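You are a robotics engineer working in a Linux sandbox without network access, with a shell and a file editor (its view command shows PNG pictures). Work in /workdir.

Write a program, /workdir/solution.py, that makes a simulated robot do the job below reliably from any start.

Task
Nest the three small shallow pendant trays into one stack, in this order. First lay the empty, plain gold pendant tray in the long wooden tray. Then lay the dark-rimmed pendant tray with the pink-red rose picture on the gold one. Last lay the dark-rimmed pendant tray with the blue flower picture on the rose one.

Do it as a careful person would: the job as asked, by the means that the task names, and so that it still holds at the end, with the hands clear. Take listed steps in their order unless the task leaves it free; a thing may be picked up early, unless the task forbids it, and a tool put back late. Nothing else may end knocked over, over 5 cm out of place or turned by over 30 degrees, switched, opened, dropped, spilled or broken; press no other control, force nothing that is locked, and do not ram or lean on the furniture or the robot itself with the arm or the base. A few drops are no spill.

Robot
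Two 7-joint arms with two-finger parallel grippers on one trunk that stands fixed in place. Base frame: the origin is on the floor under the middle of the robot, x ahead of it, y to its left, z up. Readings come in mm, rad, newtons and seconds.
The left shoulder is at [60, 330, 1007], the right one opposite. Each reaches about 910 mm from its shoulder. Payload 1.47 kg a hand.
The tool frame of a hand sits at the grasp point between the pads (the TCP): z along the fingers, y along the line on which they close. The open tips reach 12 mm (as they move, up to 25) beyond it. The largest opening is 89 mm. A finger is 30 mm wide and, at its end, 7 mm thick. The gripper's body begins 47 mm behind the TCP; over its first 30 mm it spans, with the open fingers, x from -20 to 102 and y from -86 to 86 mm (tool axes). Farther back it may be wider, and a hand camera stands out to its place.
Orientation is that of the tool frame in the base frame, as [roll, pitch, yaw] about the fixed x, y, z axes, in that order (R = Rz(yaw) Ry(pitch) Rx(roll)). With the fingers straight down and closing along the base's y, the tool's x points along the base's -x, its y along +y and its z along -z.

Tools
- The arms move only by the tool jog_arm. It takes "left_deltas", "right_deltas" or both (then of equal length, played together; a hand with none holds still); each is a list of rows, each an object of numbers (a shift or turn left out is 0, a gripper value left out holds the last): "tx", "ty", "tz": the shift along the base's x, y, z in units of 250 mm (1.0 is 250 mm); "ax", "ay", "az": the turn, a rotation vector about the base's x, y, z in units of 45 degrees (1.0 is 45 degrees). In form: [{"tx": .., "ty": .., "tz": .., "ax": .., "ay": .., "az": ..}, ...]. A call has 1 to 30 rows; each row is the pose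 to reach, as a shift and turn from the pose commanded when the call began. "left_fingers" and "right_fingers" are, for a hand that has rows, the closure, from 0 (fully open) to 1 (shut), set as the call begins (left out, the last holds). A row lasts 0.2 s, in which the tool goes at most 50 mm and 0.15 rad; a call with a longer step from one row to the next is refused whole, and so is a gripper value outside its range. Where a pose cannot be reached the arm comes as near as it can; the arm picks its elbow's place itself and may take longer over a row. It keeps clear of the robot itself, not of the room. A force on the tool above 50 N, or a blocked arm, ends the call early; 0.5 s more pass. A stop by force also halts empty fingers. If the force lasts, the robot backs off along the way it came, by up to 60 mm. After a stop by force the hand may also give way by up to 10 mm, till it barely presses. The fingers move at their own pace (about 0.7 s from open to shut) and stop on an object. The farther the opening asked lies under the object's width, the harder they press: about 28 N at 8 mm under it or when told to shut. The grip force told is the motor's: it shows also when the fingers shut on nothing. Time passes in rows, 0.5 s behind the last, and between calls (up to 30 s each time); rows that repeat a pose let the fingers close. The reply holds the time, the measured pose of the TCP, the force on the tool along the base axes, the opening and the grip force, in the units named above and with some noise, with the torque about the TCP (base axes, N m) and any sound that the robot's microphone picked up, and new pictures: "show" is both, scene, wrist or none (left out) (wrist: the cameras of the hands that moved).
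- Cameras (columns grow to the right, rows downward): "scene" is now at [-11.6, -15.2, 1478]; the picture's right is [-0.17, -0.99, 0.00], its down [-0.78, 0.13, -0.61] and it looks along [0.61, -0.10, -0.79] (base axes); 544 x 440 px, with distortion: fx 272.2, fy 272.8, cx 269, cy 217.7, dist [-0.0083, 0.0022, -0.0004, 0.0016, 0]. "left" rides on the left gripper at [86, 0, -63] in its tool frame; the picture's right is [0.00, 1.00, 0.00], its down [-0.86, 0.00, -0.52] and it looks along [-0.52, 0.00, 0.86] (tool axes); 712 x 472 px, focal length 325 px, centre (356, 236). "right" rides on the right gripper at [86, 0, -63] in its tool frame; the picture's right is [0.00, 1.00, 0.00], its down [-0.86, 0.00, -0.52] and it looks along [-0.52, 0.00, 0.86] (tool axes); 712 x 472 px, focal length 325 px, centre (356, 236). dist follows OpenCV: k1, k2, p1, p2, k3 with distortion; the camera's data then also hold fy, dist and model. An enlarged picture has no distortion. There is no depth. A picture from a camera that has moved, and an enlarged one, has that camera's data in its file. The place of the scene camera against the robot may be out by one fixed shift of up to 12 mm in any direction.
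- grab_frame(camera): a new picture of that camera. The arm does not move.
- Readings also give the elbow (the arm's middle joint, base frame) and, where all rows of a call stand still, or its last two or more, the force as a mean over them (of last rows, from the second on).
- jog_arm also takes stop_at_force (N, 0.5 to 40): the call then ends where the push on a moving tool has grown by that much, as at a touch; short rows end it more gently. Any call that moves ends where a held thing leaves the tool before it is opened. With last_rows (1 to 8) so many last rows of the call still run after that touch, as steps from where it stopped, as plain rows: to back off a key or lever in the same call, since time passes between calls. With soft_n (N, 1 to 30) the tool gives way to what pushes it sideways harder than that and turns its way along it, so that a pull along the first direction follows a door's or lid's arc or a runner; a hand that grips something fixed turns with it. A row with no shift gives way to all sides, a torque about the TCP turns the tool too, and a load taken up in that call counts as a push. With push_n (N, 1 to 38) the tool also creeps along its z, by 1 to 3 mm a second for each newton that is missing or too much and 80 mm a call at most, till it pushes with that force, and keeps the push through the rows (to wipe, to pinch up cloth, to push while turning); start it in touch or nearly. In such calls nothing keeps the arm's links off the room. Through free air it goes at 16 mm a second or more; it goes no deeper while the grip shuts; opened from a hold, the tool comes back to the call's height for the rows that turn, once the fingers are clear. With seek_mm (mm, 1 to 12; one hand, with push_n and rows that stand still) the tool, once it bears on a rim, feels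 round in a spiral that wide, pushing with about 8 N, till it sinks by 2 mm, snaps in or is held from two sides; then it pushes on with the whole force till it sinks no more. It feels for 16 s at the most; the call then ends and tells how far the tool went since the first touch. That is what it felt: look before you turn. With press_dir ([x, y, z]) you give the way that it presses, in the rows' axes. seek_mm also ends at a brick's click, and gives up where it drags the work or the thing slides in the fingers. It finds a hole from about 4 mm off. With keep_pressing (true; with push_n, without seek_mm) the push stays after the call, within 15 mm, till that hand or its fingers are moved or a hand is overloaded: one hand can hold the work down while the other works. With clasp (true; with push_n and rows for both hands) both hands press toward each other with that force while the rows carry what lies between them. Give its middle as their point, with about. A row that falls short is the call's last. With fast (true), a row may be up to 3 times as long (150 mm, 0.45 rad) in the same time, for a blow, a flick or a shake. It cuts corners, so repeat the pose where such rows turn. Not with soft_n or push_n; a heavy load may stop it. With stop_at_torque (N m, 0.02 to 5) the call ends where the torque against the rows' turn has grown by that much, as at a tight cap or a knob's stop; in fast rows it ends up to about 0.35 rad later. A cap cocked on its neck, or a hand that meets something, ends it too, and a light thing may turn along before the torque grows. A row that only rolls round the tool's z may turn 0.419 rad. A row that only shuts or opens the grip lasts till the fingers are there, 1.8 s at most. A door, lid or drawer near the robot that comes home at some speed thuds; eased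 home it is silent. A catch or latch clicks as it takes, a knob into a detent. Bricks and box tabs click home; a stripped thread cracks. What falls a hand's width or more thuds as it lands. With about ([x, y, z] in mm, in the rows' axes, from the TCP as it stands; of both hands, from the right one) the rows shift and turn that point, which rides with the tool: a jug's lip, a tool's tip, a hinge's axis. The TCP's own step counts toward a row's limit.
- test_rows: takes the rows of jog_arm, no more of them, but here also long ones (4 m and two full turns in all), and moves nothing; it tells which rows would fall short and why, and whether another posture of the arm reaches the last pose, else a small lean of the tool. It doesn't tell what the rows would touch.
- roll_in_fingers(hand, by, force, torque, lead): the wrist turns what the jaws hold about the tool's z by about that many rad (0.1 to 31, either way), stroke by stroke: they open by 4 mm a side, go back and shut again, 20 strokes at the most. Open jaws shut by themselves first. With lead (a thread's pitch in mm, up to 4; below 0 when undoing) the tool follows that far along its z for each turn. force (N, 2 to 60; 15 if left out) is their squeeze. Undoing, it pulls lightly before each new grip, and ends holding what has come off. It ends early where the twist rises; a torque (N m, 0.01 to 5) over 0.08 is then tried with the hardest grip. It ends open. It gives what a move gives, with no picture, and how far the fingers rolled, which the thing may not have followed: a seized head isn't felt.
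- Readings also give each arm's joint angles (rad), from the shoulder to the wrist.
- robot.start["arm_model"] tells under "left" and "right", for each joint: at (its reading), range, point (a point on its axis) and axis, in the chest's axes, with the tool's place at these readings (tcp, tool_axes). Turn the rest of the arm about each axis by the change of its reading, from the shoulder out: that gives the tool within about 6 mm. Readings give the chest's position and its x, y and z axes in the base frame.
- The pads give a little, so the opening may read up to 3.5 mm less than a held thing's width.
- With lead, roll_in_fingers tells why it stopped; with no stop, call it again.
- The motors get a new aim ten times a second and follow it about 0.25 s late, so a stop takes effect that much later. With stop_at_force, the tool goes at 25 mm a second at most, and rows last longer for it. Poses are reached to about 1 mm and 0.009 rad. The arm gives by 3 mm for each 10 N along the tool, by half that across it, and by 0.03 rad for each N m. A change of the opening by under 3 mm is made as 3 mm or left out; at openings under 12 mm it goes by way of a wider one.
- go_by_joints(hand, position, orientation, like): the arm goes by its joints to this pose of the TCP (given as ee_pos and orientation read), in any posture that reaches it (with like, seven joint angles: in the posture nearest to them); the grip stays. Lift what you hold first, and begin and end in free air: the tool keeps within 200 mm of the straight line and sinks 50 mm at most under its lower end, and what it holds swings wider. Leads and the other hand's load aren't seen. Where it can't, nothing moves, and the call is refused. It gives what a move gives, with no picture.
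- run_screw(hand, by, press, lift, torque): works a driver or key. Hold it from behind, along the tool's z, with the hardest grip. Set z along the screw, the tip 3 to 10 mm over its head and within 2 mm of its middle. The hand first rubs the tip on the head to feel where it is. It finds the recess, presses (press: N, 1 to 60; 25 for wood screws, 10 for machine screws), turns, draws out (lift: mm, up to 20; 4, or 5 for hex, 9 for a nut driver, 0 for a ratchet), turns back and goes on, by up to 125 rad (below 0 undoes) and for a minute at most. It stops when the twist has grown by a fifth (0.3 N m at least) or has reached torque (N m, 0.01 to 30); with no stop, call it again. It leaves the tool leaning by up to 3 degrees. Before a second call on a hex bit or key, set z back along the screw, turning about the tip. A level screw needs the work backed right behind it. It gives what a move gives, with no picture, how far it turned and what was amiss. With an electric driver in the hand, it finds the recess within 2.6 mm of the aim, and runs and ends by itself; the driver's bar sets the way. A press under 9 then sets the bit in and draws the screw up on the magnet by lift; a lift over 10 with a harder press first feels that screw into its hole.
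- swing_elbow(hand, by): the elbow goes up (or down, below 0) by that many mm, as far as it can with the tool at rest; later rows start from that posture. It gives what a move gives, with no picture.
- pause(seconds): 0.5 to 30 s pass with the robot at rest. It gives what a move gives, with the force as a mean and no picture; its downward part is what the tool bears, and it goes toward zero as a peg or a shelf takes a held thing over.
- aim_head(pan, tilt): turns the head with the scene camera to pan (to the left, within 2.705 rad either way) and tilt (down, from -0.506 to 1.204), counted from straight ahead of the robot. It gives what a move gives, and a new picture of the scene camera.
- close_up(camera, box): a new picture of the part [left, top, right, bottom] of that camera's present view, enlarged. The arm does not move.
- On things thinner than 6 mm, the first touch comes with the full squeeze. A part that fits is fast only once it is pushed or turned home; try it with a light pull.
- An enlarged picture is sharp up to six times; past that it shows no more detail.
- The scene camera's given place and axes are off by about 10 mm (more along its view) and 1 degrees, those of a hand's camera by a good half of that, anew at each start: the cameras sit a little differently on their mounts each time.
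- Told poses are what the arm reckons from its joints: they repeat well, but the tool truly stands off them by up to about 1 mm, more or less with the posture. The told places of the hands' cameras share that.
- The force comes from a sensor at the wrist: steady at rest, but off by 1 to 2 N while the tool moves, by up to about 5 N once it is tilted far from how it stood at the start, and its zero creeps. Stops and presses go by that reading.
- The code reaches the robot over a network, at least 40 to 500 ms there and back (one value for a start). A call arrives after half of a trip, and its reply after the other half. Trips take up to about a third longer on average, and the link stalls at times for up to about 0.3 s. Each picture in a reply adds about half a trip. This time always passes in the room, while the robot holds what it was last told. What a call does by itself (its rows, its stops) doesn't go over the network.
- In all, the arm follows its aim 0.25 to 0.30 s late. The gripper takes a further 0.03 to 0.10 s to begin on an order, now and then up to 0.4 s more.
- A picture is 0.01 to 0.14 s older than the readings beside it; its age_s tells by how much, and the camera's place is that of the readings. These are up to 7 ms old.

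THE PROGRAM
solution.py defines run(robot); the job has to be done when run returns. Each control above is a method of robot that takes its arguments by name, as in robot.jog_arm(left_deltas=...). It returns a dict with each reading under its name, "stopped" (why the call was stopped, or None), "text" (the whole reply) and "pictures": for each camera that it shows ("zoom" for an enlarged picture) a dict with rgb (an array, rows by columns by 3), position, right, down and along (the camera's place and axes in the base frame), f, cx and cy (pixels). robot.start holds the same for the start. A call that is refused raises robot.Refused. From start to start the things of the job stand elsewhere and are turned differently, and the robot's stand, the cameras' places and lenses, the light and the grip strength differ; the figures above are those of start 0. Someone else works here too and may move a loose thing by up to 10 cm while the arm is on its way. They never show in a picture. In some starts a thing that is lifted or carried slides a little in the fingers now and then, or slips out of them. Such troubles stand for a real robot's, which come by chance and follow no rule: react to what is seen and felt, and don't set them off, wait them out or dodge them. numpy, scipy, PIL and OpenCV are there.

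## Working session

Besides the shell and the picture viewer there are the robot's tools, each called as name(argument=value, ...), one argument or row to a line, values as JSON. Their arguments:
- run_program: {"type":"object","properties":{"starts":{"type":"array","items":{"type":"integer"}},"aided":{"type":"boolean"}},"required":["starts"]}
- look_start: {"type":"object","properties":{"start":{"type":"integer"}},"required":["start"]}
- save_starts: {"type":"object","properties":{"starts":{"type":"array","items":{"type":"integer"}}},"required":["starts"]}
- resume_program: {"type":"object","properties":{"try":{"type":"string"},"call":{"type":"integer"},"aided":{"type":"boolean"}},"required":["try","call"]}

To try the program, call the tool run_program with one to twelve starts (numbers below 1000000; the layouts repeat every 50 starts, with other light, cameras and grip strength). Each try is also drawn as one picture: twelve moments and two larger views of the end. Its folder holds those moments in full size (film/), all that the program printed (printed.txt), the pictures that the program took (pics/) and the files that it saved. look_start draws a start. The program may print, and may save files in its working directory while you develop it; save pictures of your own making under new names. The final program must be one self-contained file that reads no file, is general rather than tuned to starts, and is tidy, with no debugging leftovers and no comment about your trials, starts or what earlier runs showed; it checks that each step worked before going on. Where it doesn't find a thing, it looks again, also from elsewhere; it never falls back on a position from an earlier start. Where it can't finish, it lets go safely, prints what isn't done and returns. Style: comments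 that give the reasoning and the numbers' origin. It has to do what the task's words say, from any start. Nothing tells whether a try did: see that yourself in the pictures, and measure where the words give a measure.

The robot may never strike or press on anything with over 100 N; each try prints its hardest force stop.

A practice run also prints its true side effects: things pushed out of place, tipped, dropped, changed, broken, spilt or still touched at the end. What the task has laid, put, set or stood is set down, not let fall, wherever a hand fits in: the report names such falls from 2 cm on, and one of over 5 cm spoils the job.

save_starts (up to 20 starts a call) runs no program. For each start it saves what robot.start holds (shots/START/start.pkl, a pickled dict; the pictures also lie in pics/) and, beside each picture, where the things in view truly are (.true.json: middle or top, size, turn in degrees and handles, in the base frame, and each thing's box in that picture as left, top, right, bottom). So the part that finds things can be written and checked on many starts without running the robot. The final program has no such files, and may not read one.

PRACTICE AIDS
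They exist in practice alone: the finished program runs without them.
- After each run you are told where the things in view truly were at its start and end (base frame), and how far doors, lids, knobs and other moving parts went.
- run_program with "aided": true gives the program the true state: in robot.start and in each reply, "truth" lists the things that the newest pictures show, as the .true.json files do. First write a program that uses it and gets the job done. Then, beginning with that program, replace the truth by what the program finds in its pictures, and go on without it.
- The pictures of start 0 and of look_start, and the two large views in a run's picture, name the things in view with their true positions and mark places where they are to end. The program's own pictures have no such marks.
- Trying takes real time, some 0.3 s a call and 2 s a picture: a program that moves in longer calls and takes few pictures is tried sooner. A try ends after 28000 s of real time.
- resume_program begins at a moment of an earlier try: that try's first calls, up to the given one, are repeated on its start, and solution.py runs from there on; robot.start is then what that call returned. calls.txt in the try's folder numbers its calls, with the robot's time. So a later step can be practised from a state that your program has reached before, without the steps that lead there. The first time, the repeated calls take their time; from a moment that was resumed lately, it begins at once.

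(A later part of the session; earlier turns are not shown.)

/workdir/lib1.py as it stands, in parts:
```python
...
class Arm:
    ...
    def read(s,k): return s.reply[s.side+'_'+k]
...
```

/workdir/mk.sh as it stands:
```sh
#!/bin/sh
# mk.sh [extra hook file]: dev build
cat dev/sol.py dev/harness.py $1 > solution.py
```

```bash
cd /workdir && sed -n 780,1200p dev/sol.py
```

```text
    def free_spot(self, kind, arms, near):
        spots = grid((400, -600), (800, 600), 5).reshape(-1, 2)
        spots = spots[np.max([arm.distance(spots) for arm in arms], 0) < REACH - 10]
        for at in self.others(kind) + [self.goal()] * (kind != GOLD):
            spots = spots[length(spots - at) > APART]
        return spots[np.argmin(20 * self.crowding(spots) + length(spots - near))]

    def plan_grip(self, arm, disc, on_stack, least):
        """The best Grip that leaves at least so much room beside the fingers, or None."""
        choices = []
        for twist in TWISTS:
            side = arm.camera_side(disc.xy, twist)
            # The two places that the jaws meet have to be about level. The eyelet has to stay out of the jaws
            # unless the pendant is well off the ground: a fingertip would ride up on it with a jolt.
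            cocked = disc.tilt * heading(skew(side, direction(disc.slope)))[1]
            awry = 0 if disc.eyelet is None else skew(side, disc.eyelet)
            if cocked > 8 or (awry > 40 and not disc.raised):
                continue
            gap = OPEN_GAP if awry <= 40 else WIDE_GAP
            sweep = finger_sweep(side, gap)
            # Gripping off the fingers' middle keeps them from a wall; their pads end 13 from it.
            for shift in np.arange(-6, 7, 1.5) if disc.flat else np.arange(-12, 13, 1.5):
                tip = disc.xy + shift * heading(side)
                room = (self.tray.off_wall if on_stack else self.room)(tip + sweep).min()
                if room >= least and arm.distance(tip) <= STRETCH:
                    cost = (max(awry, 15) + 2 * cocked + 2 * max(least + 5 - room, 0) ** 2
                            + shift ** 2 / (2 if disc.flat else 6) + outwardness(twist))
                    choices.append((cost, Grip(tip, twist, gap, self.tray.floor(tip + sweep).max())))
        return min(choices, key=lambda choice: choice[0])[1] if choices else None

    # ---- handling

    def disturb(self):
        """The pendant whose turn it is no longer lies as it was set down."""
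        for kind in ORDER[self.level:]:
            self.set_down.pop(kind, None)

    def pick_up(self, arm, kind, disc, grip, layers):
        """Take a pendant that has so many layers of others under it."""
        arm.move(arm.within_reach(grip.tip, LOOK), grip.twist)
        seen = self.see_again(arm, arm.look_from(grip.tip, HOVER, grip.twist, grip.gap), kind, disc)
        tip = grip.tip + seen.xy - disc.xy
        if disc.flat and not layers:    # the pads end 1.7 over the fingertips, so these have to be on the ground
            early = arm.touch_down(point(tip, grip.floor - OPEN_TIPS))
            if early is None or abs(early) > 2:
                raise Mishap("the fingers did not come down beside the pendant")
        else:                           # and at this height the pads miss a pendant below
            low = point(tip, grip.floor + layers * THICK - 0.3)
            arm.move(low, step=2.0, stop_at_force=2.0)
            arm.settle(low)
        arm.set_gap(GRIP_GAP)
        self.holding = arm, tip
        self.disturb()
        self.carry(arm, kind, tip, step=8.0)

    def check_hold(self, arm, kind):
        self.last_seen[kind] = arm.tip[:2]
        if arm.reading("finger_gap") < HOLD_GAP:
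            self.holding = None
            raise Mishap(f"the {kind} pendant is not in the fingers")

    def carry(self, arm, kind, xy, twist=None, step=25.0):
        stopped = arm.go(point(xy, CARRY), twist, step=step)
        self.check_hold(arm, kind)
        if stopped or length(arm.tip[:2] - xy) > 6:
            raise Mishap(stopped or "the hand fell short")

    def lower(self, arm, kind, xy, ground, twist=None):
        """Lower the held pendant until it touches; tell how much higher than ground that was."""
        self.carry(arm, kind, xy, twist)
        early = arm.touch_down(point(xy, ground + RADIUS * np.sin(np.radians(length(arm.least_lean(xy))))))
        self.check_hold(arm, kind)
        if early is None or early > 7:    # a wall stands 10 over the tray's floor
            raise Mishap(f"there is no ground for the {kind} pendant")
        return early

    def set_aside(self, arm, kind, arms):
        """Set the held pendant down in the clear, within reach of these arms."""
        spot = self.free_spot(kind, arms, self.holding[1])
        arm.rise(CARRY)
        self.lower(arm, kind, spot, self.tray.floor(spot))
        self.let_go(arm)

    def let_go(self, arm):
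        arm.set_gap(OPEN_GAP)
        self.holding = None
        arm.rise(HOVER)

    def put_back(self):
        """After a mishap: set a pendant that is still held down where it came from."""
        if self.holding:
            arm, xy = self.holding
            arm.rise(CARRY)
            arm.go(point(xy, CARRY), step=25.0)
            self.last_seen[ORDER[self.level]] = arm.tip[:2]
            arm.touch_down(point(arm.tip, self.tray.floor(xy)))
            self.let_go(arm)

    def slide_goal(self, arm, disc):
        """Where to draw a pendant: not far, within reach, to where the fingers fit, and not into anything."""
        goals = disc.xy + grid((-200, -200), (200, 200), 4).reshape(-1, 2)
        goals = goals[length(goals - disc.xy) > 15]
        paths = disc.xy + (goals - disc.xy)[:, None] * np.linspace(0.1, 1, 25)[:, None]
        needed = np.minimum(self.clearances(disc.xy), RADIUS + 5) - 0.5
        squeeze = np.maximum(needed[:, None] - self.clearances(paths).min(-1), 0).sum(0)
        fit = np.max([self.room(goals[:, None] + finger_sweep(side, OPEN_GAP, 7.5)).min(1)
                      for side in self.tray.yaw + np.arange(0, 180, 15)], 0)
        tight = np.maximum([8 - fit, RADIUS + 6 - self.room(goals), RADIUS + 10 - self.off_edge(goals)], 0).sum(0)
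        beyond = arm.distance(goals) - REACH
        cost = (length(goals - disc.xy) + 3 * np.maximum(beyond + 20, 0) + 10 * np.maximum(beyond, 0)
                + 200 * squeeze + 20 * tight + 3 * self.crowding(goals))
        for at in self.tried:
            cost += 10 * np.maximum(20 - length(goals - at), 0)
        return goals[cost.argmin()]

    def plan_slide(self, arm, disc, goal):
        """The hand's lean, and its twists at both ends of the way."""
        way = direction(goal - disc.xy)
        touch = disc.centre + point(DISH_TOUCH * heading(way), 0)
        # The hand leans the way it goes if it can, with its camera on the raised side; leaning toward the
        # shoulder is also what lets it reach a far pendant.
        for angle, turn in sorted(((angle, turn) for angle in range(25, 51, 5) for turn in range(-180, 180, 10)),
                                  key=lambda choice: 3 * choice[0] + abs(choice[1])):
            toward, (cos, sin) = heading(way + turn), heading(angle)
            ends = np.array([touch[:2], goal + DISH_HOOK * heading(way)]) - FINGER_HALF * cos * toward
            twists = (way + turn + 180 - arm.camera_side(ends, 0)) % 360
            # The raised part of the fingers' end has to pass over the wall.
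            end_face = touch + grid((0, -7), (30, 7), 2).reshape(-1, 2) @ [point(-cos * toward, sin),
                                                                          point(heading(way + turn + 90), 0)]
            on_wall = (self.tray.off_wall(end_face[:, :2]) < 3) & (end_face[:, 2] < WALL_TOP + 2)
            if (not on_wall.any() and arm.distance(ends + WRIST * sin * toward).max() < REACH - 20
                    and np.abs(twists - 180).max() <= 160):
                return angle * toward, twists
        raise Mishap("a pendant is out of reach")

    def slide(self, arm, kind, disc):
        """Draw a flat pendant to where it can be gripped, with an edge of the shut, leaning fingers in its dish."""
        goal = self.slide_goal(arm, disc)
        lean, twists = self.plan_slide(arm, disc, goal)
        way = heading(direction(goal - disc.xy))
        cos, sin = heading(length(lean))
        to_tip = FINGER_HALF * point(-cos * heading(direction(lean)), sin)
        start = disc.centre + point(DISH_TOUCH * way, 0) + to_tip
        arm.move(arm.within_reach(disc.xy, LOOK), twists[0], gap=FULL_GAP)
        arm.move(start + [0, 0, 45], twists[0], lean)
        start[:2] += self.see_again(arm, arm.camera.grab(), kind, disc).xy - disc.xy
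        arm.move(start + [0, 0, 25], lean=lean, gap=0.0)
        early = arm.touch_down(start, lean)
        if early is None or early > 7:
            raise Mishap("the finger did not come down in the pendant")
        self.disturb()
        self.last_seen[kind] = goal
        # The rim is only 0.5 high and needs a steady push; from about 5 N the light wooden tray would come along.
        arm.go(point(goal + DISH_HOOK * way + to_tip[:2], arm.tip[2]), twists[1], lean,
               step=3.0, push_n=2.0, press_dir=[0, 0, -1])
        arm.rise(arm.tip[2] + 40)

    def turn(self, arm, kind, disc, grip):
        """Turn a pendant under the shut fingertips, till its eyelet is out of the way of this grip."""
        by = (arm.camera_side(disc.xy, grip.twist) - disc.eyelet + 90) % 180 - 90
        by /= 0.85    # the share of the hand's turn that the pendant follows
        twist = np.clip(grip.twist - by, TWISTS[0] + max(-by, 0), TWISTS[-1] - max(by, 0))
        arm.move(arm.within_reach(disc.xy, LOOK), twist)
        seen = self.see_again(arm, arm.look_from(disc.xy, HOVER), kind, disc)
        arm.set_gap(0.0)
        early = arm.touch_down(seen.centre)
        if early is None or early > 7:
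            raise Mishap("the fingers did not come down on the pendant")
        self.disturb()
        arm.go(arm.tip, twist + by, push_n=2.0, press_dir=[0, 0, -1])

    def nudge(self, arm, disc):
        """Push a pendant off the wall or the stack, with shut fingers that pass just over that.

        Pressed on, as for a slide, a leaning pendant sticks and takes the wooden tray along.
        """
        turns = np.arange(-40, 41, 10) if disc.tilt > FLAT else np.arange(-180, 180, 10)    # from downhill
        ways = direction(disc.slope) + turns
        way = ways[np.argmin(self.crowding(disc.xy + 20 * heading(ways)) + (disc.tilt > FLAT) * np.abs(turns) / 10)]
        # From behind the eyelet, till the fingers' face is past where the pendant's middle was.
        behind = EYELET_AT + EYELET_RADIUS + 5 + FINGER_THICK
        start, end = disc.xy - np.outer([behind, 3], heading(way))
        track = grid((-FINGER_THICK, -FINGER_HALF), (behind + FINGER_THICK, FINGER_HALF), 3) @ square_axes(way)
        over_wall = self.tray.off_wall(start + track).min() < 2
        height = (WALL_TOP if over_wall else TRAY_FLOOR + self.level * THICK) + 0.2    # shut, the tips are 1 short
        twist = TWISTS[np.argmin(skew(arm.camera_side(start, TWISTS), way + 90) + outwardness(TWISTS))]
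        arm.move(arm.within_reach(start, LOOK), twist)
        arm.move(point(start, HOVER), gap=0.0)
        arm.move(point(start, height), step=3.0, stop_at_force=2.0)
        arm.settle(point(start, height))
        self.disturb()
        arm.go(point(end, height), step=2.0, stop_at_force=2.0)

    def lay(self, arm, kind):
        """Carry the held pendant to its goal and set it down there."""
        goal, ground = self.goal(), TRAY_FLOOR + self.level * THICK
        # Along the tray if it can be: that leaves most room for the fingers, and all eyelets out of their way.
        sides = arm.camera_side(goal, TWISTS)
        stands = goal - SIGHT_OFFSET * heading(sides)
        awkward = 2 * np.maximum(arm.distance(stands) - STRETCH, 0) + np.maximum(self.tray.outside(stands) + 45, 0)
        twist = TWISTS[np.argmin(np.maximum(skew(sides, self.tray.yaw), 10) + outwardness(TWISTS)
                                 + np.abs(TWISTS - arm.twist) / 6 + (self.level > 0) * awkward)]
        aim = self.sight(arm, kind, goal, twist) if self.level else goal
        # The touch is good to 1 mm, and comes a pendant's thickness late where one is missing from the stack.
        if aim is not None and (self.lower(arm, kind, aim, ground, twist) > -1.8 or self.level == 0):
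            self.let_go(arm)
            self.set_down[kind] = aim
            return
        self.set_aside(arm, kind, [arm])
        self.level -= 1
        self.last_seen[ORDER[self.level]], self.tried = self.goal(), []
        self.disturb()
        if self.level == 0:
            self.choose_goal()
        arm.camera.calibrated = False    # the fault may also have been the camera's
        raise Mishap(f"the {ORDER[self.level]} pendant does not lie as it was laid")

    def sight(self, arm, kind, goal, twist):
        """Where the tip has to go to nest the held pendant, or None if the one below is not fit for that.

        Seen in one picture, the two pendants share all of the camera's errors.
        """
        below = ORDER[self.level - 1]
        for _ in range(3):
            stand = goal - SIGHT_OFFSET * heading(arm.camera_side(goal, twist))
            self.carry(arm, kind, stand, twist)
            view = arm.camera.grab()
            target = arm.camera.search(view, below, goal, 110, TRAY_FLOOR + self.level * THICK)
            if target is None and length(self.holding[1] - goal) < RADIUS:
                raise Mishap(f"the {below} pendant may have come along from the stack")
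            if target is None:
                return None
            moved, goal = length(target.xy - goal) > 8, target.xy
            self.pin = goal, self.tray
            if not self.tray.takes_hand(goal):
                return None
            if not moved:
                held = arm.camera.measure(view, kind, Disc(arm.tip + [0, 0, THICK]))
                return goal - (held.xy - arm.tip[:2] if held else 0) if is_nested(target, self.level - 1) else None
        return None

    # ---- the rounds

    def is_laid(self, arm, kind, disc):
        arm.move(point(disc.xy, HOVER))
        close = self.see_again(arm, arm.camera.grab(), kind, disc)
        self.last_seen[kind] = close.xy
        if self.level == 0:
            return self.tray.takes_hand(close.xy)
        # Where it was let go, the touch has told what it lies on; elsewhere its height has to tell.
        on_top = length(close.xy - self.set_down[kind]) < 10 or self.lies_high(close)
        # The look from higher up is coarser, but shows the far side of the stack better.
        return (on_top and self.tray.floor(close.xy) == TRAY_FLOOR and is_nested(close, self.level)
                and overhang(disc, self.level) <= 2 * NESTED)

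    def lies_high(self, disc):
        """Whether a pendant is nearer to the height of its place in the stack than to one below."""
        return disc.top > TRAY_FLOOR + (self.level + 0.5) * THICK

    def count_go(self, disc):
        """Which go this is at the pendant as it lies now; the mark shifts with both its place and its turn."""
        mark = disc.xy + 10 * disc.flat * heading(disc.eyelet)
        self.tried.append(mark)
        return sum(length(at - mark) < 3 for at in self.tried)

    def round(self):
        kind = ORDER[self.level]
        arm, disc = self.locate(kind)
        self.measure_tray(arm)    # each time, for it is so light that fingertips on its floor shift it
        if kind in self.set_down and self.is_laid(arm, kind, disc):
            self.level, self.pin, self.tried = self.level + 1, (self.last_seen[kind], self.tray), []
            return
        if disc.tilt < 2 * FLAT and self.room(disc.xy) > 30:    # with nothing to lean on, that is glare on gold
            disc.flat = True
        if disc.flat and self.tray.off_wall(disc.xy) < RADIUS / 2:    # it balances on top of the wall
            disc.flat, disc.raised = False, True
        go = self.count_go(disc)
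        if go > 8:
            raise Unfinished(f"the {kind} pendant cannot be got from where it lies")
        # A grip that is too high only misses, but one too low takes the stack along: in doubt, high comes first.
        signs = [length(disc.xy - self.goal()) < RADIUS, self.lies_high(disc)]
        on_stack = self.level > 0 and disc.flat and sum(signs) >= min(go, 2)
        # Two grips, the second with more room than the 2 that the tray's outline may be out by, then other means.
        least = (np.inf, 2, 5)[go % 3]
        grip = self.plan_grip(arm, disc, on_stack, least)
        if grip:
            self.pick_up(arm, kind, disc, grip, self.level if on_stack else 0)
            if disc.flat and self.can_lay(arm):
                self.lay(arm, kind)
            else:    # for the other hand, or to be gripped anew once it lies flat
                self.set_aside(arm, kind, self.arms if disc.flat else [arm])
        elif on_stack or not disc.flat:
            self.nudge(arm, disc)
        elif self.room(disc.xy) > 19 and (grip := self.plan_grip(arm, Disc(disc.centre), False, least)):
            self.turn(arm, kind, disc, grip)    # only the eyelet is in the way, and the shut fingers (18) fit
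        else:
            self.slide(arm, kind, disc)

    def do(self):
        for arm in self.arms:
            arm.home()
        self.survey_tray()
        self.choose_goal()
        for _ in range(ROUNDS):
            try:
                self.round()
            except (Mishap, self.robot.Refused) as mishap:
                print(f"Looking again: {mishap}")
                self.put_back()
            if self.level == len(ORDER):
                return
        raise Unfinished("too many steps went wrong")


def outwardness(twist):
    """A cost for turning the hand's bulky camera side outward, where the tall things stand."""
    return 25 * np.maximum(-heading(twist)[..., 0], 0)


def run(robot):
    job = Job(robot)
    try:
        job.do()
        print("The three pendant trays are nested in the wooden tray.")
    except Unfinished as reason:
        print(f"Not finished, as {reason}. Still to be laid: {', '.join(ORDER[job.level:])}.")
    finally:
        job.put_back()
        for arm in job.arms:
            arm.park()
```

```bash
cd /workdir && cat dev/harness.py; cat dev/hook_drop.py; cat b2.py
```

```text
# ======================= development harness (not part of the final file)
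import pickle, functools, traceback, time
_F = open('debug.txt', 'w'); _LOG = []
def dbg(*a): print(*a, file=_F, flush=True)
def _s(x):
    if isinstance(x, Arm): return x.side
    if isinstance(x, Disc): return 'Disc(%s tilt %.1f eye %s)' % (x.centre.round(1), x.tilt, x.eyelet)
    if isinstance(x, Tray): return 'Tray(%s %.1f)' % (x.middle.round(1), x.yaw)
    if isinstance(x, View): return 'view'
    if isinstance(x, Rotation): return 'R'
    if isinstance(x, np.ndarray): return str(x.round(1)) if x.size < 9 else 'arr'
    if isinstance(x, (tuple, list)): return '(' + ', '.join(_s(v) for v in x) + ')'
    if isinstance(x, (float, np.floating)): return '%.1f' % x
    return str(x)
class _Proxy:
    def __init__(s, r): s._r = r; s.start = r.start; s.Refused = r.Refused; s.n = 0; s.truth = {}
    def __getattr__(s, name):
        def call(**k):
            try: r = getattr(s._r, name)(**k)
            except s._r.Refused as e: dbg('   REFUSED', name, str(e)[:300]); raise
            s.n += 1
            for t in r.get('truth') or []: s.truth[t['name']] = t
            if r.get('pictures'): _LOG.append((s.n, name, k.get('camera'), {n: {a: (cv2.imencode('.png', b)[1] if a == 'rgb' else b) for a, b in p.items()} for n, p in r['pictures'].items()}, r.get('truth')))
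            if name in ('jog_arm', 'go_by_joints'):
                side = k.get('hand') or ('left' if 'left_deltas' in k else 'right')
                R = Rotation.from_euler('xyz', r[side + '_orientation']); tip = r[side + '_ee_pos'] + R.apply([0, 0, TIP])
                dbg('      #%d' % s.n, side[0], 't%.0f' % r['time_s'], len(k.get(side + '_deltas', [])), tip.round(1), 'F', r[side + '_force'], 'gap', r[side + '_finger_gap'], 'q', np.round(r[side + '_joint angles'], 1).tolist(), (r['stopped'] or '')[:80], *[l[:110] for l in r['text'].split('\n') if 'reach' in l or 'sound' in l or 'heard' in l])
            return r
        return call
def _trace(cls, name, extra=None, enter=False):
    f = getattr(cls, name) if cls else globals()[name]
    @functools.wraps(f)
    def g(*a, **k):
        args = _s(a[1:] if cls else a)
        if enter: dbg('>>', name, args)
        try: r = f(*a, **k)
        except Exception as e: dbg('!!', name, repr(e)); raise
        if not enter or r is not None or extra: dbg('  ' if enter else '    ', name, '' if enter else args, '->', _s(r), extra(a[0]) if extra else '')
        return r
    setattr(cls, name, g) if cls else globals().__setitem__(name, g)
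def _truth(job):
    out = []
    for n, t in job.robot.truth.items():
        if 'pendant' in n and 'centre' in t and 'yaw' in t: out.append('%s %s z%d t%d e%d' % (n[:4], (np.array(t['centre'][:2]) - 4 * heading(t['yaw'] + 90)).round(1), t['foot_top_z'][1], t['tilt'], (t['yaw'] + 90) % 360))
        if n == 'work tray': out.append('tray %s %s' % (t['top'], t['yaw']))
    return ' TRUE ' + '; '.join(out) if out else ''
_trace(Job, 'survey', lambda j: _s([j.tray, j.edge, *j.last_seen.values()]) + _truth(j), True)
_trace(Job, 'measure_tray', lambda j: _s(j.tray) + _truth(j), True)
_trace(Job, 'locate', lambda j: 'obst ' + _s(j.obstacles) + _truth(j), True)
for _n in ('pick_up', 'slide', 'nudge', 'turn', 'lay', 'sight', 'lower', 'set_aside', 'is_laid', 'calibrate'): _trace(Job, _n, None, True)
for _n in ('plan_grip', 'plan_slide', 'slide_goal', 'free_spot'): _trace(Job, _n)
_trace(Camera, 'measure', lambda c: '#%d' % c.robot.n); _trace(Camera, 'calibrate', lambda c: '%s %s' % (c.mount[:3].round(1), np.degrees(c.mount[3:]).round(2)))
_trace(Arm, 'touch_down'); _trace(None, 'overhang'); _trace(None, 'is_nested')
_run = run
def run(robot):
    t0 = time.process_time()
    try: _run(_Proxy(robot))
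    except Exception: dbg(traceback.format_exc()); raise
    finally: dbg('cpu', round(time.process_time() - t0, 1)); pickle.dump(_LOG, open('log.pkl', 'wb'))

# ---- dev hook: drop each pendant a few times near the wall / the stack
ROUNDS = 120
_lay = Job.lay
_drops = {}
_rng = None
def _lay_drop(self, arm, kind):
    global _rng
    if _rng is None: _rng = np.random.default_rng(int(abs(self.tray.middle[0] * 1000)) % 100000)
    if _drops.get(kind, 0) >= NDROP: return _lay(self, arm, kind)
    _drops[kind] = _drops.get(kind, 0) + 1
    for _ in range(2000):
        if self.level and _rng.random() < 0.02 * STACK_SHARE:
            xy = self.goal() + heading(_rng.uniform(0, 360)) * _rng.uniform(5, 40)
        else:
            xy = self.tray.middle + _rng.uniform(-170, 170, 2)
            if not -2.5 - DROP_BAND < self.tray.outside(xy) < 3: continue
        if arm.distance(xy) < REACH - 5 and self.off_edge(xy) > 10: break
    self.carry(arm, kind, xy, float(np.clip(arm.twist + _rng.uniform(-60, 60), 20, 340)))
    dbg('DROP', kind, xy.round(1), 'outside %.1f' % self.tray.outside(xy), 'to goal %.1f' % length(xy - self.goal()))
    arm.set_gap(OPEN_GAP); self.holding = None
    raise Mishap('dropped on purpose')
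Job.lay = _lay_drop
NDROP, DROP_BAND, STACK_SHARE = 3, 18, 3
import sys,re
# one line per round
for d in sys.argv[1:]:
    print('=====',d); last=''; line=''
    for l in open('runs/%s/debug.txt'%d):
        l=l.rstrip()
        if l.startswith('      #'): last=l.split()[0]; continue
        if l.startswith('>> locate'): kind={'g':'empt','r':'rose','b':'blue'}[l[11]]; print(line); line=''
        elif l.startswith('   locate'):
            m=re.search(r'\((\w)\w+, Disc\(\[(.*?)\] tilt (\S+)',l); c=[round(float(v)) for v in m.group(2).split()]
            t=re.search(r'tray \[(\S+)\.0, (\S+)\.0, \S+ (\S+?)\.0',l); k=re.search(kind+r' \[(.*?)\] z(\d+) t(\d+) e(\d+)',l)
            line+='%s %s %s %d,%d t%d'%(last,m.group(1),kind[0],c[0],c[1],float(m.group(3)))+(' z%s e%s'%(k.group(2),k.group(4)) if k else '')+(' T%s,%s,%s'%t.groups() if t else '')
        elif l.startswith('DROP'): line+=' DROP'
        elif l.startswith('!!'):
            e=' !'+re.sub(r"the |pendant |Mishap|[()']",'',l.split(' ',2)[2])[:28]
            if not line.endswith(e): line+=e
        elif 'slide_goal' in l: line+=' >'+','.join(str(round(float(v))) for v in l.split('->')[1].strip(' []').split())
        elif l.startswith('>> lower'): line+=' low'+','.join(str(round(float(v))) for v in re.search(r'\[(.*?)\]',l).group(1).split())
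        elif l[:3]=='>> ' and l.split()[1] in('slide','nudge','turn','pick_up','lay','survey','calibrate'): line+=' '+l.split()[1][:5]+(l.strip()[-2] if 'pick' in l else '')
        elif l.startswith('   is_laid'): line+=' laid='+l.split('->')[1].strip()
        elif 'touch_down' in l: line+=' td'+l.split('->')[1].strip()
        elif 'overhang' in l and not l.strip().endswith(' 0.0'): line+=' oh'+l.split('->')[1].strip()
    print(line)
```

```bash
cd /workdir && ./mk.sh && python -c "import ast;ast.parse(open('solution.py').read())" && ls runs | tail -5
```

```text
019_start14
019_start3
019_start62
019_start7
020_start8
```

run_program(
  starts=[14,5,6,13,15,16,1,7],
  aided=true,
)

```text
start 14: the program ran to its end; ended at 342 s after 245 calls; force stops 0; side effects: none; picture: runs/021_start14/film.png
truly, at the start (base frame, mm): empty pendant tray middle [606.0, -24.0, 761.0], turned 140.0 degrees; work tray top [739.0, 61.0, 764.0], turned -87.0 degrees; rose pendant middle [644.0, 180.0, 761.0], turned 5.0 degrees; bluebell pendant middle [603.0, -195.0, 761.0], turned 19.0 degrees; wooden work tray middle [739.0, 61.0, 767.0], turned -87.0 degrees; ochre-inked charm middle [911.0, 96.0, 764.0], turned -52.0 degrees; punch lever middle [973.0, 435.0, 870.0], turned to -18.0 degrees (shut -18.0, open 8.0)
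truly, at the end (base frame, mm): empty pendant tray middle [736.0, 136.0, 765.0], turned -180.0 degrees; work tray top [745.0, 51.0, 764.0], turned -89.0 degrees; rose pendant middle [733.0, 142.0, 768.0], turned 36.0 degrees; bluebell pendant middle [737.0, 142.0, 771.0], turned -10.0 degrees
truly, parts that move: punch lever turns from -18 (shut) to 8 (open) degrees: -18 at the start, -18 to -18 on the way, -18 at the end; punch drawer slides from 0 (shut) to 135 (open) mm: 0 at the start, 0 to 0 on the way, 0 at the end; punch ram slides from -18 (shut) to 8 (open) mm: -17.6 at the start, -17.6 to -17.6 on the way, -17.6 at the end
Looking again: the fingers did not come down beside the pendant
Looking again: the rose pendant is not in the fingers
Looking again: the rose pendant is not in the fingers
Looking again: the rose pendant is not in the fingers
The three pendant trays are nested in the wooden tray.

start 5: the program ran to its end; ended at 311 s after 177 calls; force stops 0; side effects: none; picture: runs/021_start5/film.png
truly, at the start (base frame, mm): empty pendant tray middle [778.0, -70.0, 761.0], turned -110.0 degrees; work tray top [619.0, 67.0, 764.0], turned -91.0 degrees; rose pendant middle [736.0, 218.0, 761.0], turned 30.0 degrees; bluebell pendant middle [539.0, -286.0, 761.0], turned -18.0 degrees; wooden work tray middle [619.0, 67.0, 767.0], turned -91.0 degrees
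truly, at the end (base frame, mm): empty pendant tray middle [618.0, 63.0, 765.0], turned 179.0 degrees; work tray top [619.0, 67.0, 764.0], turned -91.0 degrees; rose pendant middle [619.0, 71.0, 768.0], turned -10.0 degrees; bluebell pendant middle [619.0, 71.0, 771.0], turned -6.0 degrees; kraft price tag middle [802.0, 710.0, 760.0], turned -90.0 degrees
truly, parts that move: punch drawer slides from 0 (shut) to 135 (open) mm: 0 at the start, 0 to 0 on the way, 0 at the end; punch lever turns from -18 (shut) to 8 (open) degrees: -18 at the start, -18 to -18 on the way, -18 at the end; punch ram slides from -18 (shut) to 8 (open) mm: -17.6 at the start, -17.6 to -17.6 on the way, -17.6 at the end
Looking again: the gold pendant is not where it was seen
The three pendant trays are nested in the wooden tray.

start 6: the program ran to its end; ended at 295 s after 176 calls; force stops 0; side effects: none; picture: runs/021_start6/film.png
truly, at the start (base frame, mm): empty pendant tray middle [723.0, -216.0, 761.0], turned -17.0 degrees; work tray top [623.0, 142.0, 764.0], turned 88.0 degrees; rose pendant middle [682.0, 377.0, 761.0], turned -103.0 degrees; bluebell pendant middle [725.0, -21.0, 761.0], turned -39.0 degrees; flat glue brush middle [858.0, -235.0, 764.0], turned 73.0 degrees; wooden work tray middle [623.0, 142.0, 767.0], turned 88.0 degrees; felt-faced presser middle [930.0, -285.0, 792.0], turned -90.0 degrees; navy backing disc middle [862.0, -41.0, 761.0], turned -90.0 degrees; lid middle [975.0, -205.0, 830.0], turned -90.0 degrees; decoupage glue jar middle [975.0, -205.0, 796.0], turned -90.0 degrees; heat tool switch middle [880.0, -505.0, 814.0], slid to 0.0 (shut 0.0, open 10.0); craft heat tool middle [880.0, -481.0, 786.0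], turned -90.0 degrees; ink-stained scrap paper middle [903.0, 15.0, 760.0], its own corners [[830.0, 98.0, 760.0], [829.0, -68.0, 763.0], [975.0, -69.0, 760.0], [976.0, 97.0, 763.0]], 100% lying open
truly, at the end (base frame, mm): empty pendant tray middle [620.0, 90.0, 765.0], turned 11.0 degrees; work tray top [623.0, 142.0, 764.0], turned 88.0 degrees; rose pendant middle [623.0, 84.0, 768.0], turned -160.0 degrees; bluebell pendant middle [621.0, 93.0, 771.0], turned 8.0 degrees; kraft price tag middle [802.0, 760.0, 760.0], turned -90.0 degrees
truly, parts that move: heat tool switch slides from 0 (shut) to 10 (open) mm: 0 at the start, 0 to 0 on the way, 0 at the end; punch drawer slides from 0 (shut) to 135 (open) mm: 0 at the start, 0 to 0 on the way, 0 at the end; punch lever turns from -18 (shut) to 8 (open) degrees: -18 at the start, -18 to -18 on the way, -18 at the end; punch ram slides from -18 (shut) to 8 (open) mm: -17.6 at the start, -17.6 to -17.6 on the way, -17.6 at the end
The three pendant trays are nested in the wooden tray.

start 13: the program ran to its end; ended at 233 s after 148 calls; force stops 0; side effects: none; picture: runs/021_start13/film.png
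truly, at the start (base frame, mm): empty pendant tray middle [624.0, -234.0, 761.0], turned 9.0 degrees; work tray top [671.0, -98.0, 764.0], turned -12.0 degrees; rose pendant middle [820.0, 143.0, 761.0], turned -129.0 degrees; bluebell pendant middle [643.0, -458.0, 761.0], turned 164.0 degrees; wooden work tray middle [671.0, -98.0, 767.0], turned -12.0 degrees
truly, at the end (base frame, mm): empty pendant tray middle [618.0, -85.0, 765.0], turned 54.0 degrees; work tray top [671.0, -98.0, 764.0], turned -12.0 degrees; rose pendant middle [618.0, -87.0, 768.0], turned 83.0 degrees; bluebell pendant middle [626.0, -90.0, 771.0], turned -121.0 degrees
truly, parts that move: punch lever turns from -18 (shut) to 8 (open) degrees: -18 at the start, -18 to -18 on the way, -18 at the end; punch drawer slides from 0 (shut) to 135 (open) mm: 0 at the start, 0 to 0 on the way, 0 at the end; punch ram slides from -18 (shut) to 8 (open) mm: -17.6 at the start, -17.6 to -17.6 on the way, -17.6 at the end; heat tool switch slides from 0 (shut) to 10 (open) mm: 0 at the start, 0 to 0 on the way, 0 at the end
The three pendant trays are nested in the wooden tray.

start 15: the program ran to its end; ended at 487 s after 367 calls; force stops 0; side effects: none; picture: runs/021_start15/film.png
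truly, at the start (base frame, mm): empty pendant tray middle [797.0, -180.0, 761.0], turned 104.0 degrees; work tray top [705.0, -25.0, 764.0], turned -25.0 degrees; bluebell pendant middle [825.0, -287.0, 761.0], turned 23.0 degrees; wooden work tray middle [705.0, -25.0, 767.0], turned -25.0 degrees
truly, at the end (base frame, mm): empty pendant tray middle [672.0, -14.0, 765.0], turned -138.0 degrees; work tray top [713.0, -31.0, 764.0], turned -24.0 degrees; rose pendant middle [672.0, -14.0, 768.0], turned -113.0 degrees; bluebell pendant middle [666.0, -9.0, 771.0], turned 53.0 degrees
truly, parts that move: heat tool switch slides from 0 (shut) to 10 (open) mm: 0 at the start, 0 to 0 on the way, 0 at the end; punch lever turns from -18 (shut) to 8 (open) degrees: -18 at the start, -18 to -18 on the way, -18 at the end; punch drawer slides from 0 (shut) to 135 (open) mm: 0 at the start, 0 to 0 on the way, 0 at the end; punch ram slides from -18 (shut) to 8 (open) mm: -17.6 at the start, -17.6 to -17.6 on the way, -17.6 at the end
Looking again: the rose pendant is not in the fingers
Looking again: the rose pendant is not in the fingers
Looking again: the rose pendant is not in the fingers
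Looking again: the rose pendant is not in the fingers
Looking again: the rose pendant is not in the fingers
Looking again: the rose pendant is not in the fingers
Looking again: the rose pendant is not in the fingers
Looking again: the rose pendant is not in the fingers
The three pendant trays are nested in the wooden tray.

start 16: the program ran to its end; ended at 217 s after 157 calls; force stops 0; side effects: none; picture: runs/021_start16/film.png
truly, at the start (base frame, mm): empty pendant tray middle [703.0, -303.0, 761.0], turned 104.0 degrees; work tray top [685.0, -21.0, 764.0], turned 131.0 degrees; rose pendant middle [672.0, 391.0, 761.0], turned -14.0 degrees; bluebell pendant middle [789.0, -187.0, 761.0], turned 133.0 degrees; wooden work tray middle [685.0, -21.0, 767.0], turned 131.0 degrees
truly, at the end (base frame, mm): empty pendant tray middle [669.0, 3.0, 765.0], turned -116.0 degrees; work tray top [685.0, -21.0, 764.0], turned 131.0 degrees; rose pendant middle [666.0, 8.0, 768.0], turned 18.0 degrees; bluebell pendant middle [668.0, 1.0, 771.0], turned -161.0 degrees
truly, parts that move: punch drawer slides from 0 (shut) to 135 (open) mm: 0 at the start, 0 to 0 on the way, 0 at the end; punch lever turns from -18 (shut) to 8 (open) degrees: -18 at the start, -18 to -18 on the way, -18 at the end; punch ram slides from -18 (shut) to 8 (open) mm: -17.6 at the start, -17.6 to -17.6 on the way, -17.6 at the end
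Looking again: the gold pendant is not in the fingers
The three pendant trays are nested in the wooden tray.

start 1: the program ran to its end; ended at 287 s after 196 calls; force stops 0; side effects: none; picture: runs/021_start1/film.png
truly, at the start (base frame, mm): empty pendant tray middle [717.0, -260.0, 761.0], turned -11.0 degrees; work tray top [709.0, 223.0, 764.0], turned 1.0 degrees; rose pendant middle [600.0, 420.0, 761.0], turned -161.0 degrees; bluebell pendant middle [629.0, -319.0, 761.0], turned -154.0 degrees; wooden work tray middle [709.0, 223.0, 767.0], turned 1.0 degrees; heat tool switch middle [830.0, -555.0, 814.0], slid to 0.0 (shut 0.0, open 10.0); craft heat tool middle [830.0, -531.0, 786.0], turned -90.0 degrees
truly, at the end (base frame, mm): empty pendant tray middle [703.0, 226.0, 765.0], turned 66.0 degrees; work tray top [709.0, 223.0, 764.0], turned 1.0 degrees; rose pendant middle [702.0, 222.0, 768.0], turned 114.0 degrees; bluebell pendant middle [710.0, 223.0, 771.0], turned -100.0 degrees; kraft price tag middle [752.0, 710.0, 760.0], turned -90.0 degrees; kraft price tag middle [755.0, 795.0, 760.0], turned -90.0 degrees; heat tool switch middle [830.0, -555.0, 814.0], slid to 0.0 (shut 0.0, open 10.0); plywood round middle [810.0, 590.0, 761.0], turned -50.0 degrees
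truly, parts that move: heat tool switch slides from 0 (shut) to 10 (open) mm: 0 at the start, 0 to 0 on the way, 0 at the end; punch lever turns from -18 (shut) to 8 (open) degrees: -18 at the start, -18 to -18 on the way, -18 at the end; punch drawer slides from 0 (shut) to 135 (open) mm: 0 at the start, 0 to 0 on the way, 0 at the end; punch ram slides from -18 (shut) to 8 (open) mm: -17.6 at the start, -17.6 to -17.6 on the way, -17.6 at the end
Looking again: the gold pendant is not in the fingers
The three pendant trays are nested in the wooden tray.

start 7: the program ran to its end; ended at 261 s after 194 calls; force stops 0; side effects: none; picture: runs/021_start7/film.png
truly, at the start (base frame, mm): empty pendant tray middle [630.0, -391.0, 761.0], turned -142.0 degrees; work tray top [633.0, 131.0, 764.0], turned -62.0 degrees; rose pendant middle [685.0, 405.0, 761.0], turned -25.0 degrees; bluebell pendant middle [677.0, -313.0, 761.0], turned 3.0 degrees; wooden work tray middle [633.0, 131.0, 767.0], turned -62.0 degrees
truly, at the end (base frame, mm): empty pendant tray middle [633.0, 136.0, 765.0], turned 4.0 degrees; work tray top [633.0, 131.0, 764.0], turned -62.0 degrees; rose pendant middle [630.0, 136.0, 768.0], turned 34.0 degrees; bluebell pendant middle [630.0, 135.0, 771.0], turned 47.0 degrees; kraft price tag middle [802.0, 710.0, 760.0], turned -90.0 degrees
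truly, parts that move: heat tool switch slides from 0 (shut) to 10 (open) mm: 0 at the start, 0 to 0 on the way, 0 at the end; punch lever turns from -18 (shut) to 8 (open) degrees: -18 at the start, -18 to -18 on the way, -18 at the end; punch drawer slides from 0 (shut) to 135 (open) mm: 0 at the start, 0 to 0 on the way, 0 at the end; punch ram slides from -18 (shut) to 8 (open) mm: -17.6 at the start, -17.6 to -17.6 on the way, -17.6 at the end
The three pendant trays are nested in the wooden tray.
```

```bash
cd /workdir && python b2.py 021_start14 021_start15 021_start16 021_start1 021_start5
```

```text
===== 021_start14
 surve
 calib#22 l e 611,-20 t0 z763 e230 T739,61,-87 pick_0 td0.6 lay low728,152 td0.1
#40 l e 728,151 t0 z767 e272 T739,61,-87 laid=True
#48 l r 645,177 t0 z763 e95 T739,61,-87 pick_0 td6.5 !fingers did not come down be
#60 l r 646,176 t0 z763 e95 T739,61,-87 turn td-1.4
#75 l r 648,176 t0 z763 e158 T739,61,-87 pick_0 td0.9 lay !rose is not in fingers
#91 l r 721,111 t0 z767 e358 T739,61,-87 slide >721,91 td-0.4
#105 l r 720,89 t0 z767 e358 T739,61,-87 pick_0 td0.5 !rose is not in fingers
#120 l r 721,89 t0 z767 e357 T740,55,-87 pick_0 td0.6 lay !rose is not in fingers
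#136 l r 730,88 t0 z767 e163 T740,48,-87 pick_0 td0.7 lay low736,138 td0.3
#161 l r 738,140 t0 z770 e126 T745,51,-89 laid=True
 calib#188 r b 604,-197 t0 z763 e109 T745,51,-89 pick_0 td0.1 low605,-100 td0.0
#211 l b 608,-100 t0 z763 e118 T745,51,-89 pick_0 td0.6 lay low736,138 td0.2
#234 l b 738,138 t0 z773 e80 T745,51,-89 laid=True
===== 021_start15
 surve
 calib#24 r e 801,-180 t0 z763 e194 T705,-25,-25 slide >729,-184 td-0.3
#38 r e 738,-182 t0 z763 e196 T705,-25,-25 pick_0 td-0.1 lay low663,-4 td0.6
#56 r e 663,-3 t1 z767 e310 T705,-25,-25 laid=True
 calib#79 l r 797,306 t0 z763 e34 T705,-25,-25 slide >745,310 td-0.3
#93 l r 743,310 t0 z763 e34 T705,-25,-25 pick_0 td0.0 lay !rose is not in fingers
#108 l r 634,54 t23 z783 e123 T705,-25,-25 nudge
#118 l r 631,49 t0 z767 e125 T705,-25,-25 slide >619,25 td0.0
#132 l r 618,24 t0 z767 e125 T705,-25,-25 pick_0 td0.3 lay !rose is not in fingers
#147 l r 612,6 t0 z767 e337 T710,-23,-26 pick_0 td0.2 lay !rose is not in fingers
#162 l r 631,19 t0 z767 e70 T712,-27,-26 pick_0 td-0.1 lay !rose is not in fingers
#177 l r 637,17 t0 z767 e60 T714,-27,-26 turn td-1.2
#191 l r 638,17 t0 z767 e128 T714,-27,-26 pick_0 td0.1 lay low670,-9 !rose is not in fingers
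#210 l r 672,-4 t0 z770 e330 T712,-29,-25 pick_1 !rose is not in fingers
#227 l r 672,-2 t0 z770 e330 T712,-29,-25 pick_1 !rose is not in fingers
#244 l r 672,-1 t0 z770 e328 T712,-29,-25 pick_1 lay !rose is not in fingers
#258 l r 636,7 t0 z767 e245 T712,-29,-25 slide >616,11 td-0.6
#272 l r 613,10 t0 z767 e245 T712,-29,-25 turn td-0.4
#286 l r 614,12 t0 z767 e172 T712,-29,-25 pick_0 td0.1 lay low665,-9 td0.0
#308 l r 669,-12 t0 z770 e337 T713,-31,-24 laid=True
#320 r b 826,-292 t0 z763 e113 T713,-31,-24 slide >742,-292 td-1.9
#334 r b 741,-293 t0 z763 e113 T713,-31,-24 pick_0 td-0.3 lay low668,-12 td-0.6
#356 r b 669,-12 t0 z773 e143 T713,-31,-24 laid=True
===== 021_start16
 surve
 calib#22 r e 708,-302 t0 z763 e194 T685,-21,131 pick_0 td0.2 lay low666,2 !gold is not in fingers
#37 r e 675,-118 t3 z763 e269 T685,-21,131 pick_0 td0.4 lay low667,1 td0.1
#55 r e 667,5 t0 z767 e334 T685,-21,131 laid=True
 calib#78 l r 672,387 t0 z763 e76 T685,-21,131 pick_0 td0.8 lay low667,5 td0.1
#100 l r 668,4 t0 z770 e108 T685,-21,131 oh2.1 laid=True
#111 r b 794,-184 t0 z763 e223 T685,-21,131 slide >734,-208 td0.4
#125 r b 763,-197 t0 z763 e225 T685,-21,131 pick_0 td0.3 lay oh2.1 low666,6 td-0.2
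#147 r b 668,5 t0 z773 e289 T685,-21,131 laid=True
===== 021_start1
 surve
 calib#22 r e 716,-266 t2 z763 e79 T709,223,1 pick_0 td0.4 low580,-130 !gold is not in fingers
#42 r e 650,-200 t0 z763 e86 T709,223,1 pick_0 td0.4 low580,-130 td0.2
 calib#75 l e 580,-130 t0 z763 e95 T709,223,1 pick_0 td-0.5 lay low707,223 td-0.6
#94 l e 706,224 t0 z767 e156 T709,223,1 laid=True
#105 l r 599,424 t0 z763 e289 T709,223,1 pick_0 td-0.1 lay low707,224 td-0.7
#128 l r 705,224 t0 z770 e204 T709,223,1 laid=True
#139 r b 627,-317 t0 z763 e296 T709,223,1 pick_0 td0.5 low515,-195 td0.2
#162 l b 515,-193 t0 z763 e311 T709,223,1 pick_0 td-0.3 lay low707,223 td-0.7
#185 l b 706,224 t0 z773 e350 T709,223,1 laid=True
===== 021_start5
 surve
 calib#23 r e 775,-70 t0 z763 e340 T619,67,-91 slide >707,-106 td-0.5
#37 r e 721,-99 t0 z763 e341 T619,67,-91 pick_0 !gold is not where it was see
#49 r e 778,-162 t1 z763 e342 T619,67,-91 slide >726,-174 td-1.4
#63 r e 729,-174 t0 z763 e341 T619,67,-91 pick_0 td0.2 lay low618,68 td-0.2
 calib#99 l e 619,68 t1 z767 e269 T619,67,-91 laid=True
#107 l r 740,215 t0 z763 e120 T619,67,-91 pick_0 td0.9 lay low620,66 td0.4
#130 l r 620,67 t1 z770 e79 T619,67,-91 laid=True
#142 r b 538,-290 t0 z763 e72 T619,67,-91 pick_0 td0.1 lay low618,67 td-0.5
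#167 l b 620,68 t0 z773 e84 T619,67,-91 laid=True
```

```bash
cd /workdir && ls runs/021_start15; cat runs/021_start15/printed.txt; head -c 1500 runs/021_start15/calls.txt
```

```text
calls.txt
debug.txt
film
film.png
log.pkl
pics
printed.txt
solution.py
Looking again: the rose pendant is not in the fingers
Looking again: the rose pendant is not in the fingers
Looking again: the rose pendant is not in the fingers
Looking again: the rose pendant is not in the fingers
Looking again: the rose pendant is not in the fingers
Looking again: the rose pendant is not in the fingers
Looking again: the rose pendant is not in the fingers
Looking again: the rose pendant is not in the fingers
The three pendant trays are nested in the wooden tray.
1 2.1 s go_by_joints
2 8.7 s go_by_joints
3 9.8 s aim_head
4 9.9 s close_up
5 10.1 s close_up
6 10.2 s close_up
7 10.9 s close_up
8 11.1 s close_up
9 11.3 s close_up
10 14.8 s jog_arm
11 14.8 s grab_frame
12 15.0 s close_up
13 17.7 s jog_arm
14 17.7 s grab_frame
15 17.9 s close_up
16 19.9 s jog_arm
17 20.0 s grab_frame
18 20.2 s close_up
19 22.2 s jog_arm
20 22.3 s grab_frame
21 22.4 s close_up
22 24.0 s jog_arm
23 24.1 s grab_frame
24 26.2 s jog_arm
25 26.2 s grab_frame
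26 26.4 s close_up
27 27.9 s jog_arm
28 28.0 s grab_frame
29 34.5 s jog_arm
30 36.2 s jog_arm
31 36.3 s grab_frame
32 36.4 s close_up
33 37.3 s jog_arm
34 38.7 s jog_arm
35 40.6 s jog_arm
36 46.4 s jog_arm
37 47.6 s jog_arm
38 49.0 s jog_arm
39 49.1 s grab_frame
40 49.2 s close_up
41 50.9 s jog_arm
42 50.9 s grab_frame
43 57.1 s jog_arm
44 59.1 s jog_arm
45 59.1 s grab_frame
46 59.2 s close_up
47 61.5 s jog_arm
48 63.4 s jog_arm
49 64.4 s jog_arm
50 65.6 s jog_arm
51 69.8 s jog_arm
52 71.8 s jog_arm
53 73.6 s jog_arm
54 74.6 s jog_arm
55 75.8 s jog_arm
56 77.4 s jog_arm
57 77.4 s grab_frame
58 77.6 s close_up
59 79.2 s jog_arm
60 79.3 s grab_frame
61 81.7 s jog_arm
62 81.7 s grab_frame
63 81.8 s close_up
64 83.1 s jog_arm
65 88.5 s jog_arm
66 89.4 s go_by_joints
67 93.0 s jog_arm
68 93.1 s grab_frame
69 93.2 s close_up
70 95.9 s jog_arm
71 96.0 s grab_frame
72 96.2 s close_up
73 98.8 s jog_arm
74 98.9 s grab_frame
75 99.0 s close_up
76 101.5 s jog_arm
77 101.5 s grab_frame
78 101.7 s close_up
79 102.6 s jog_a
```

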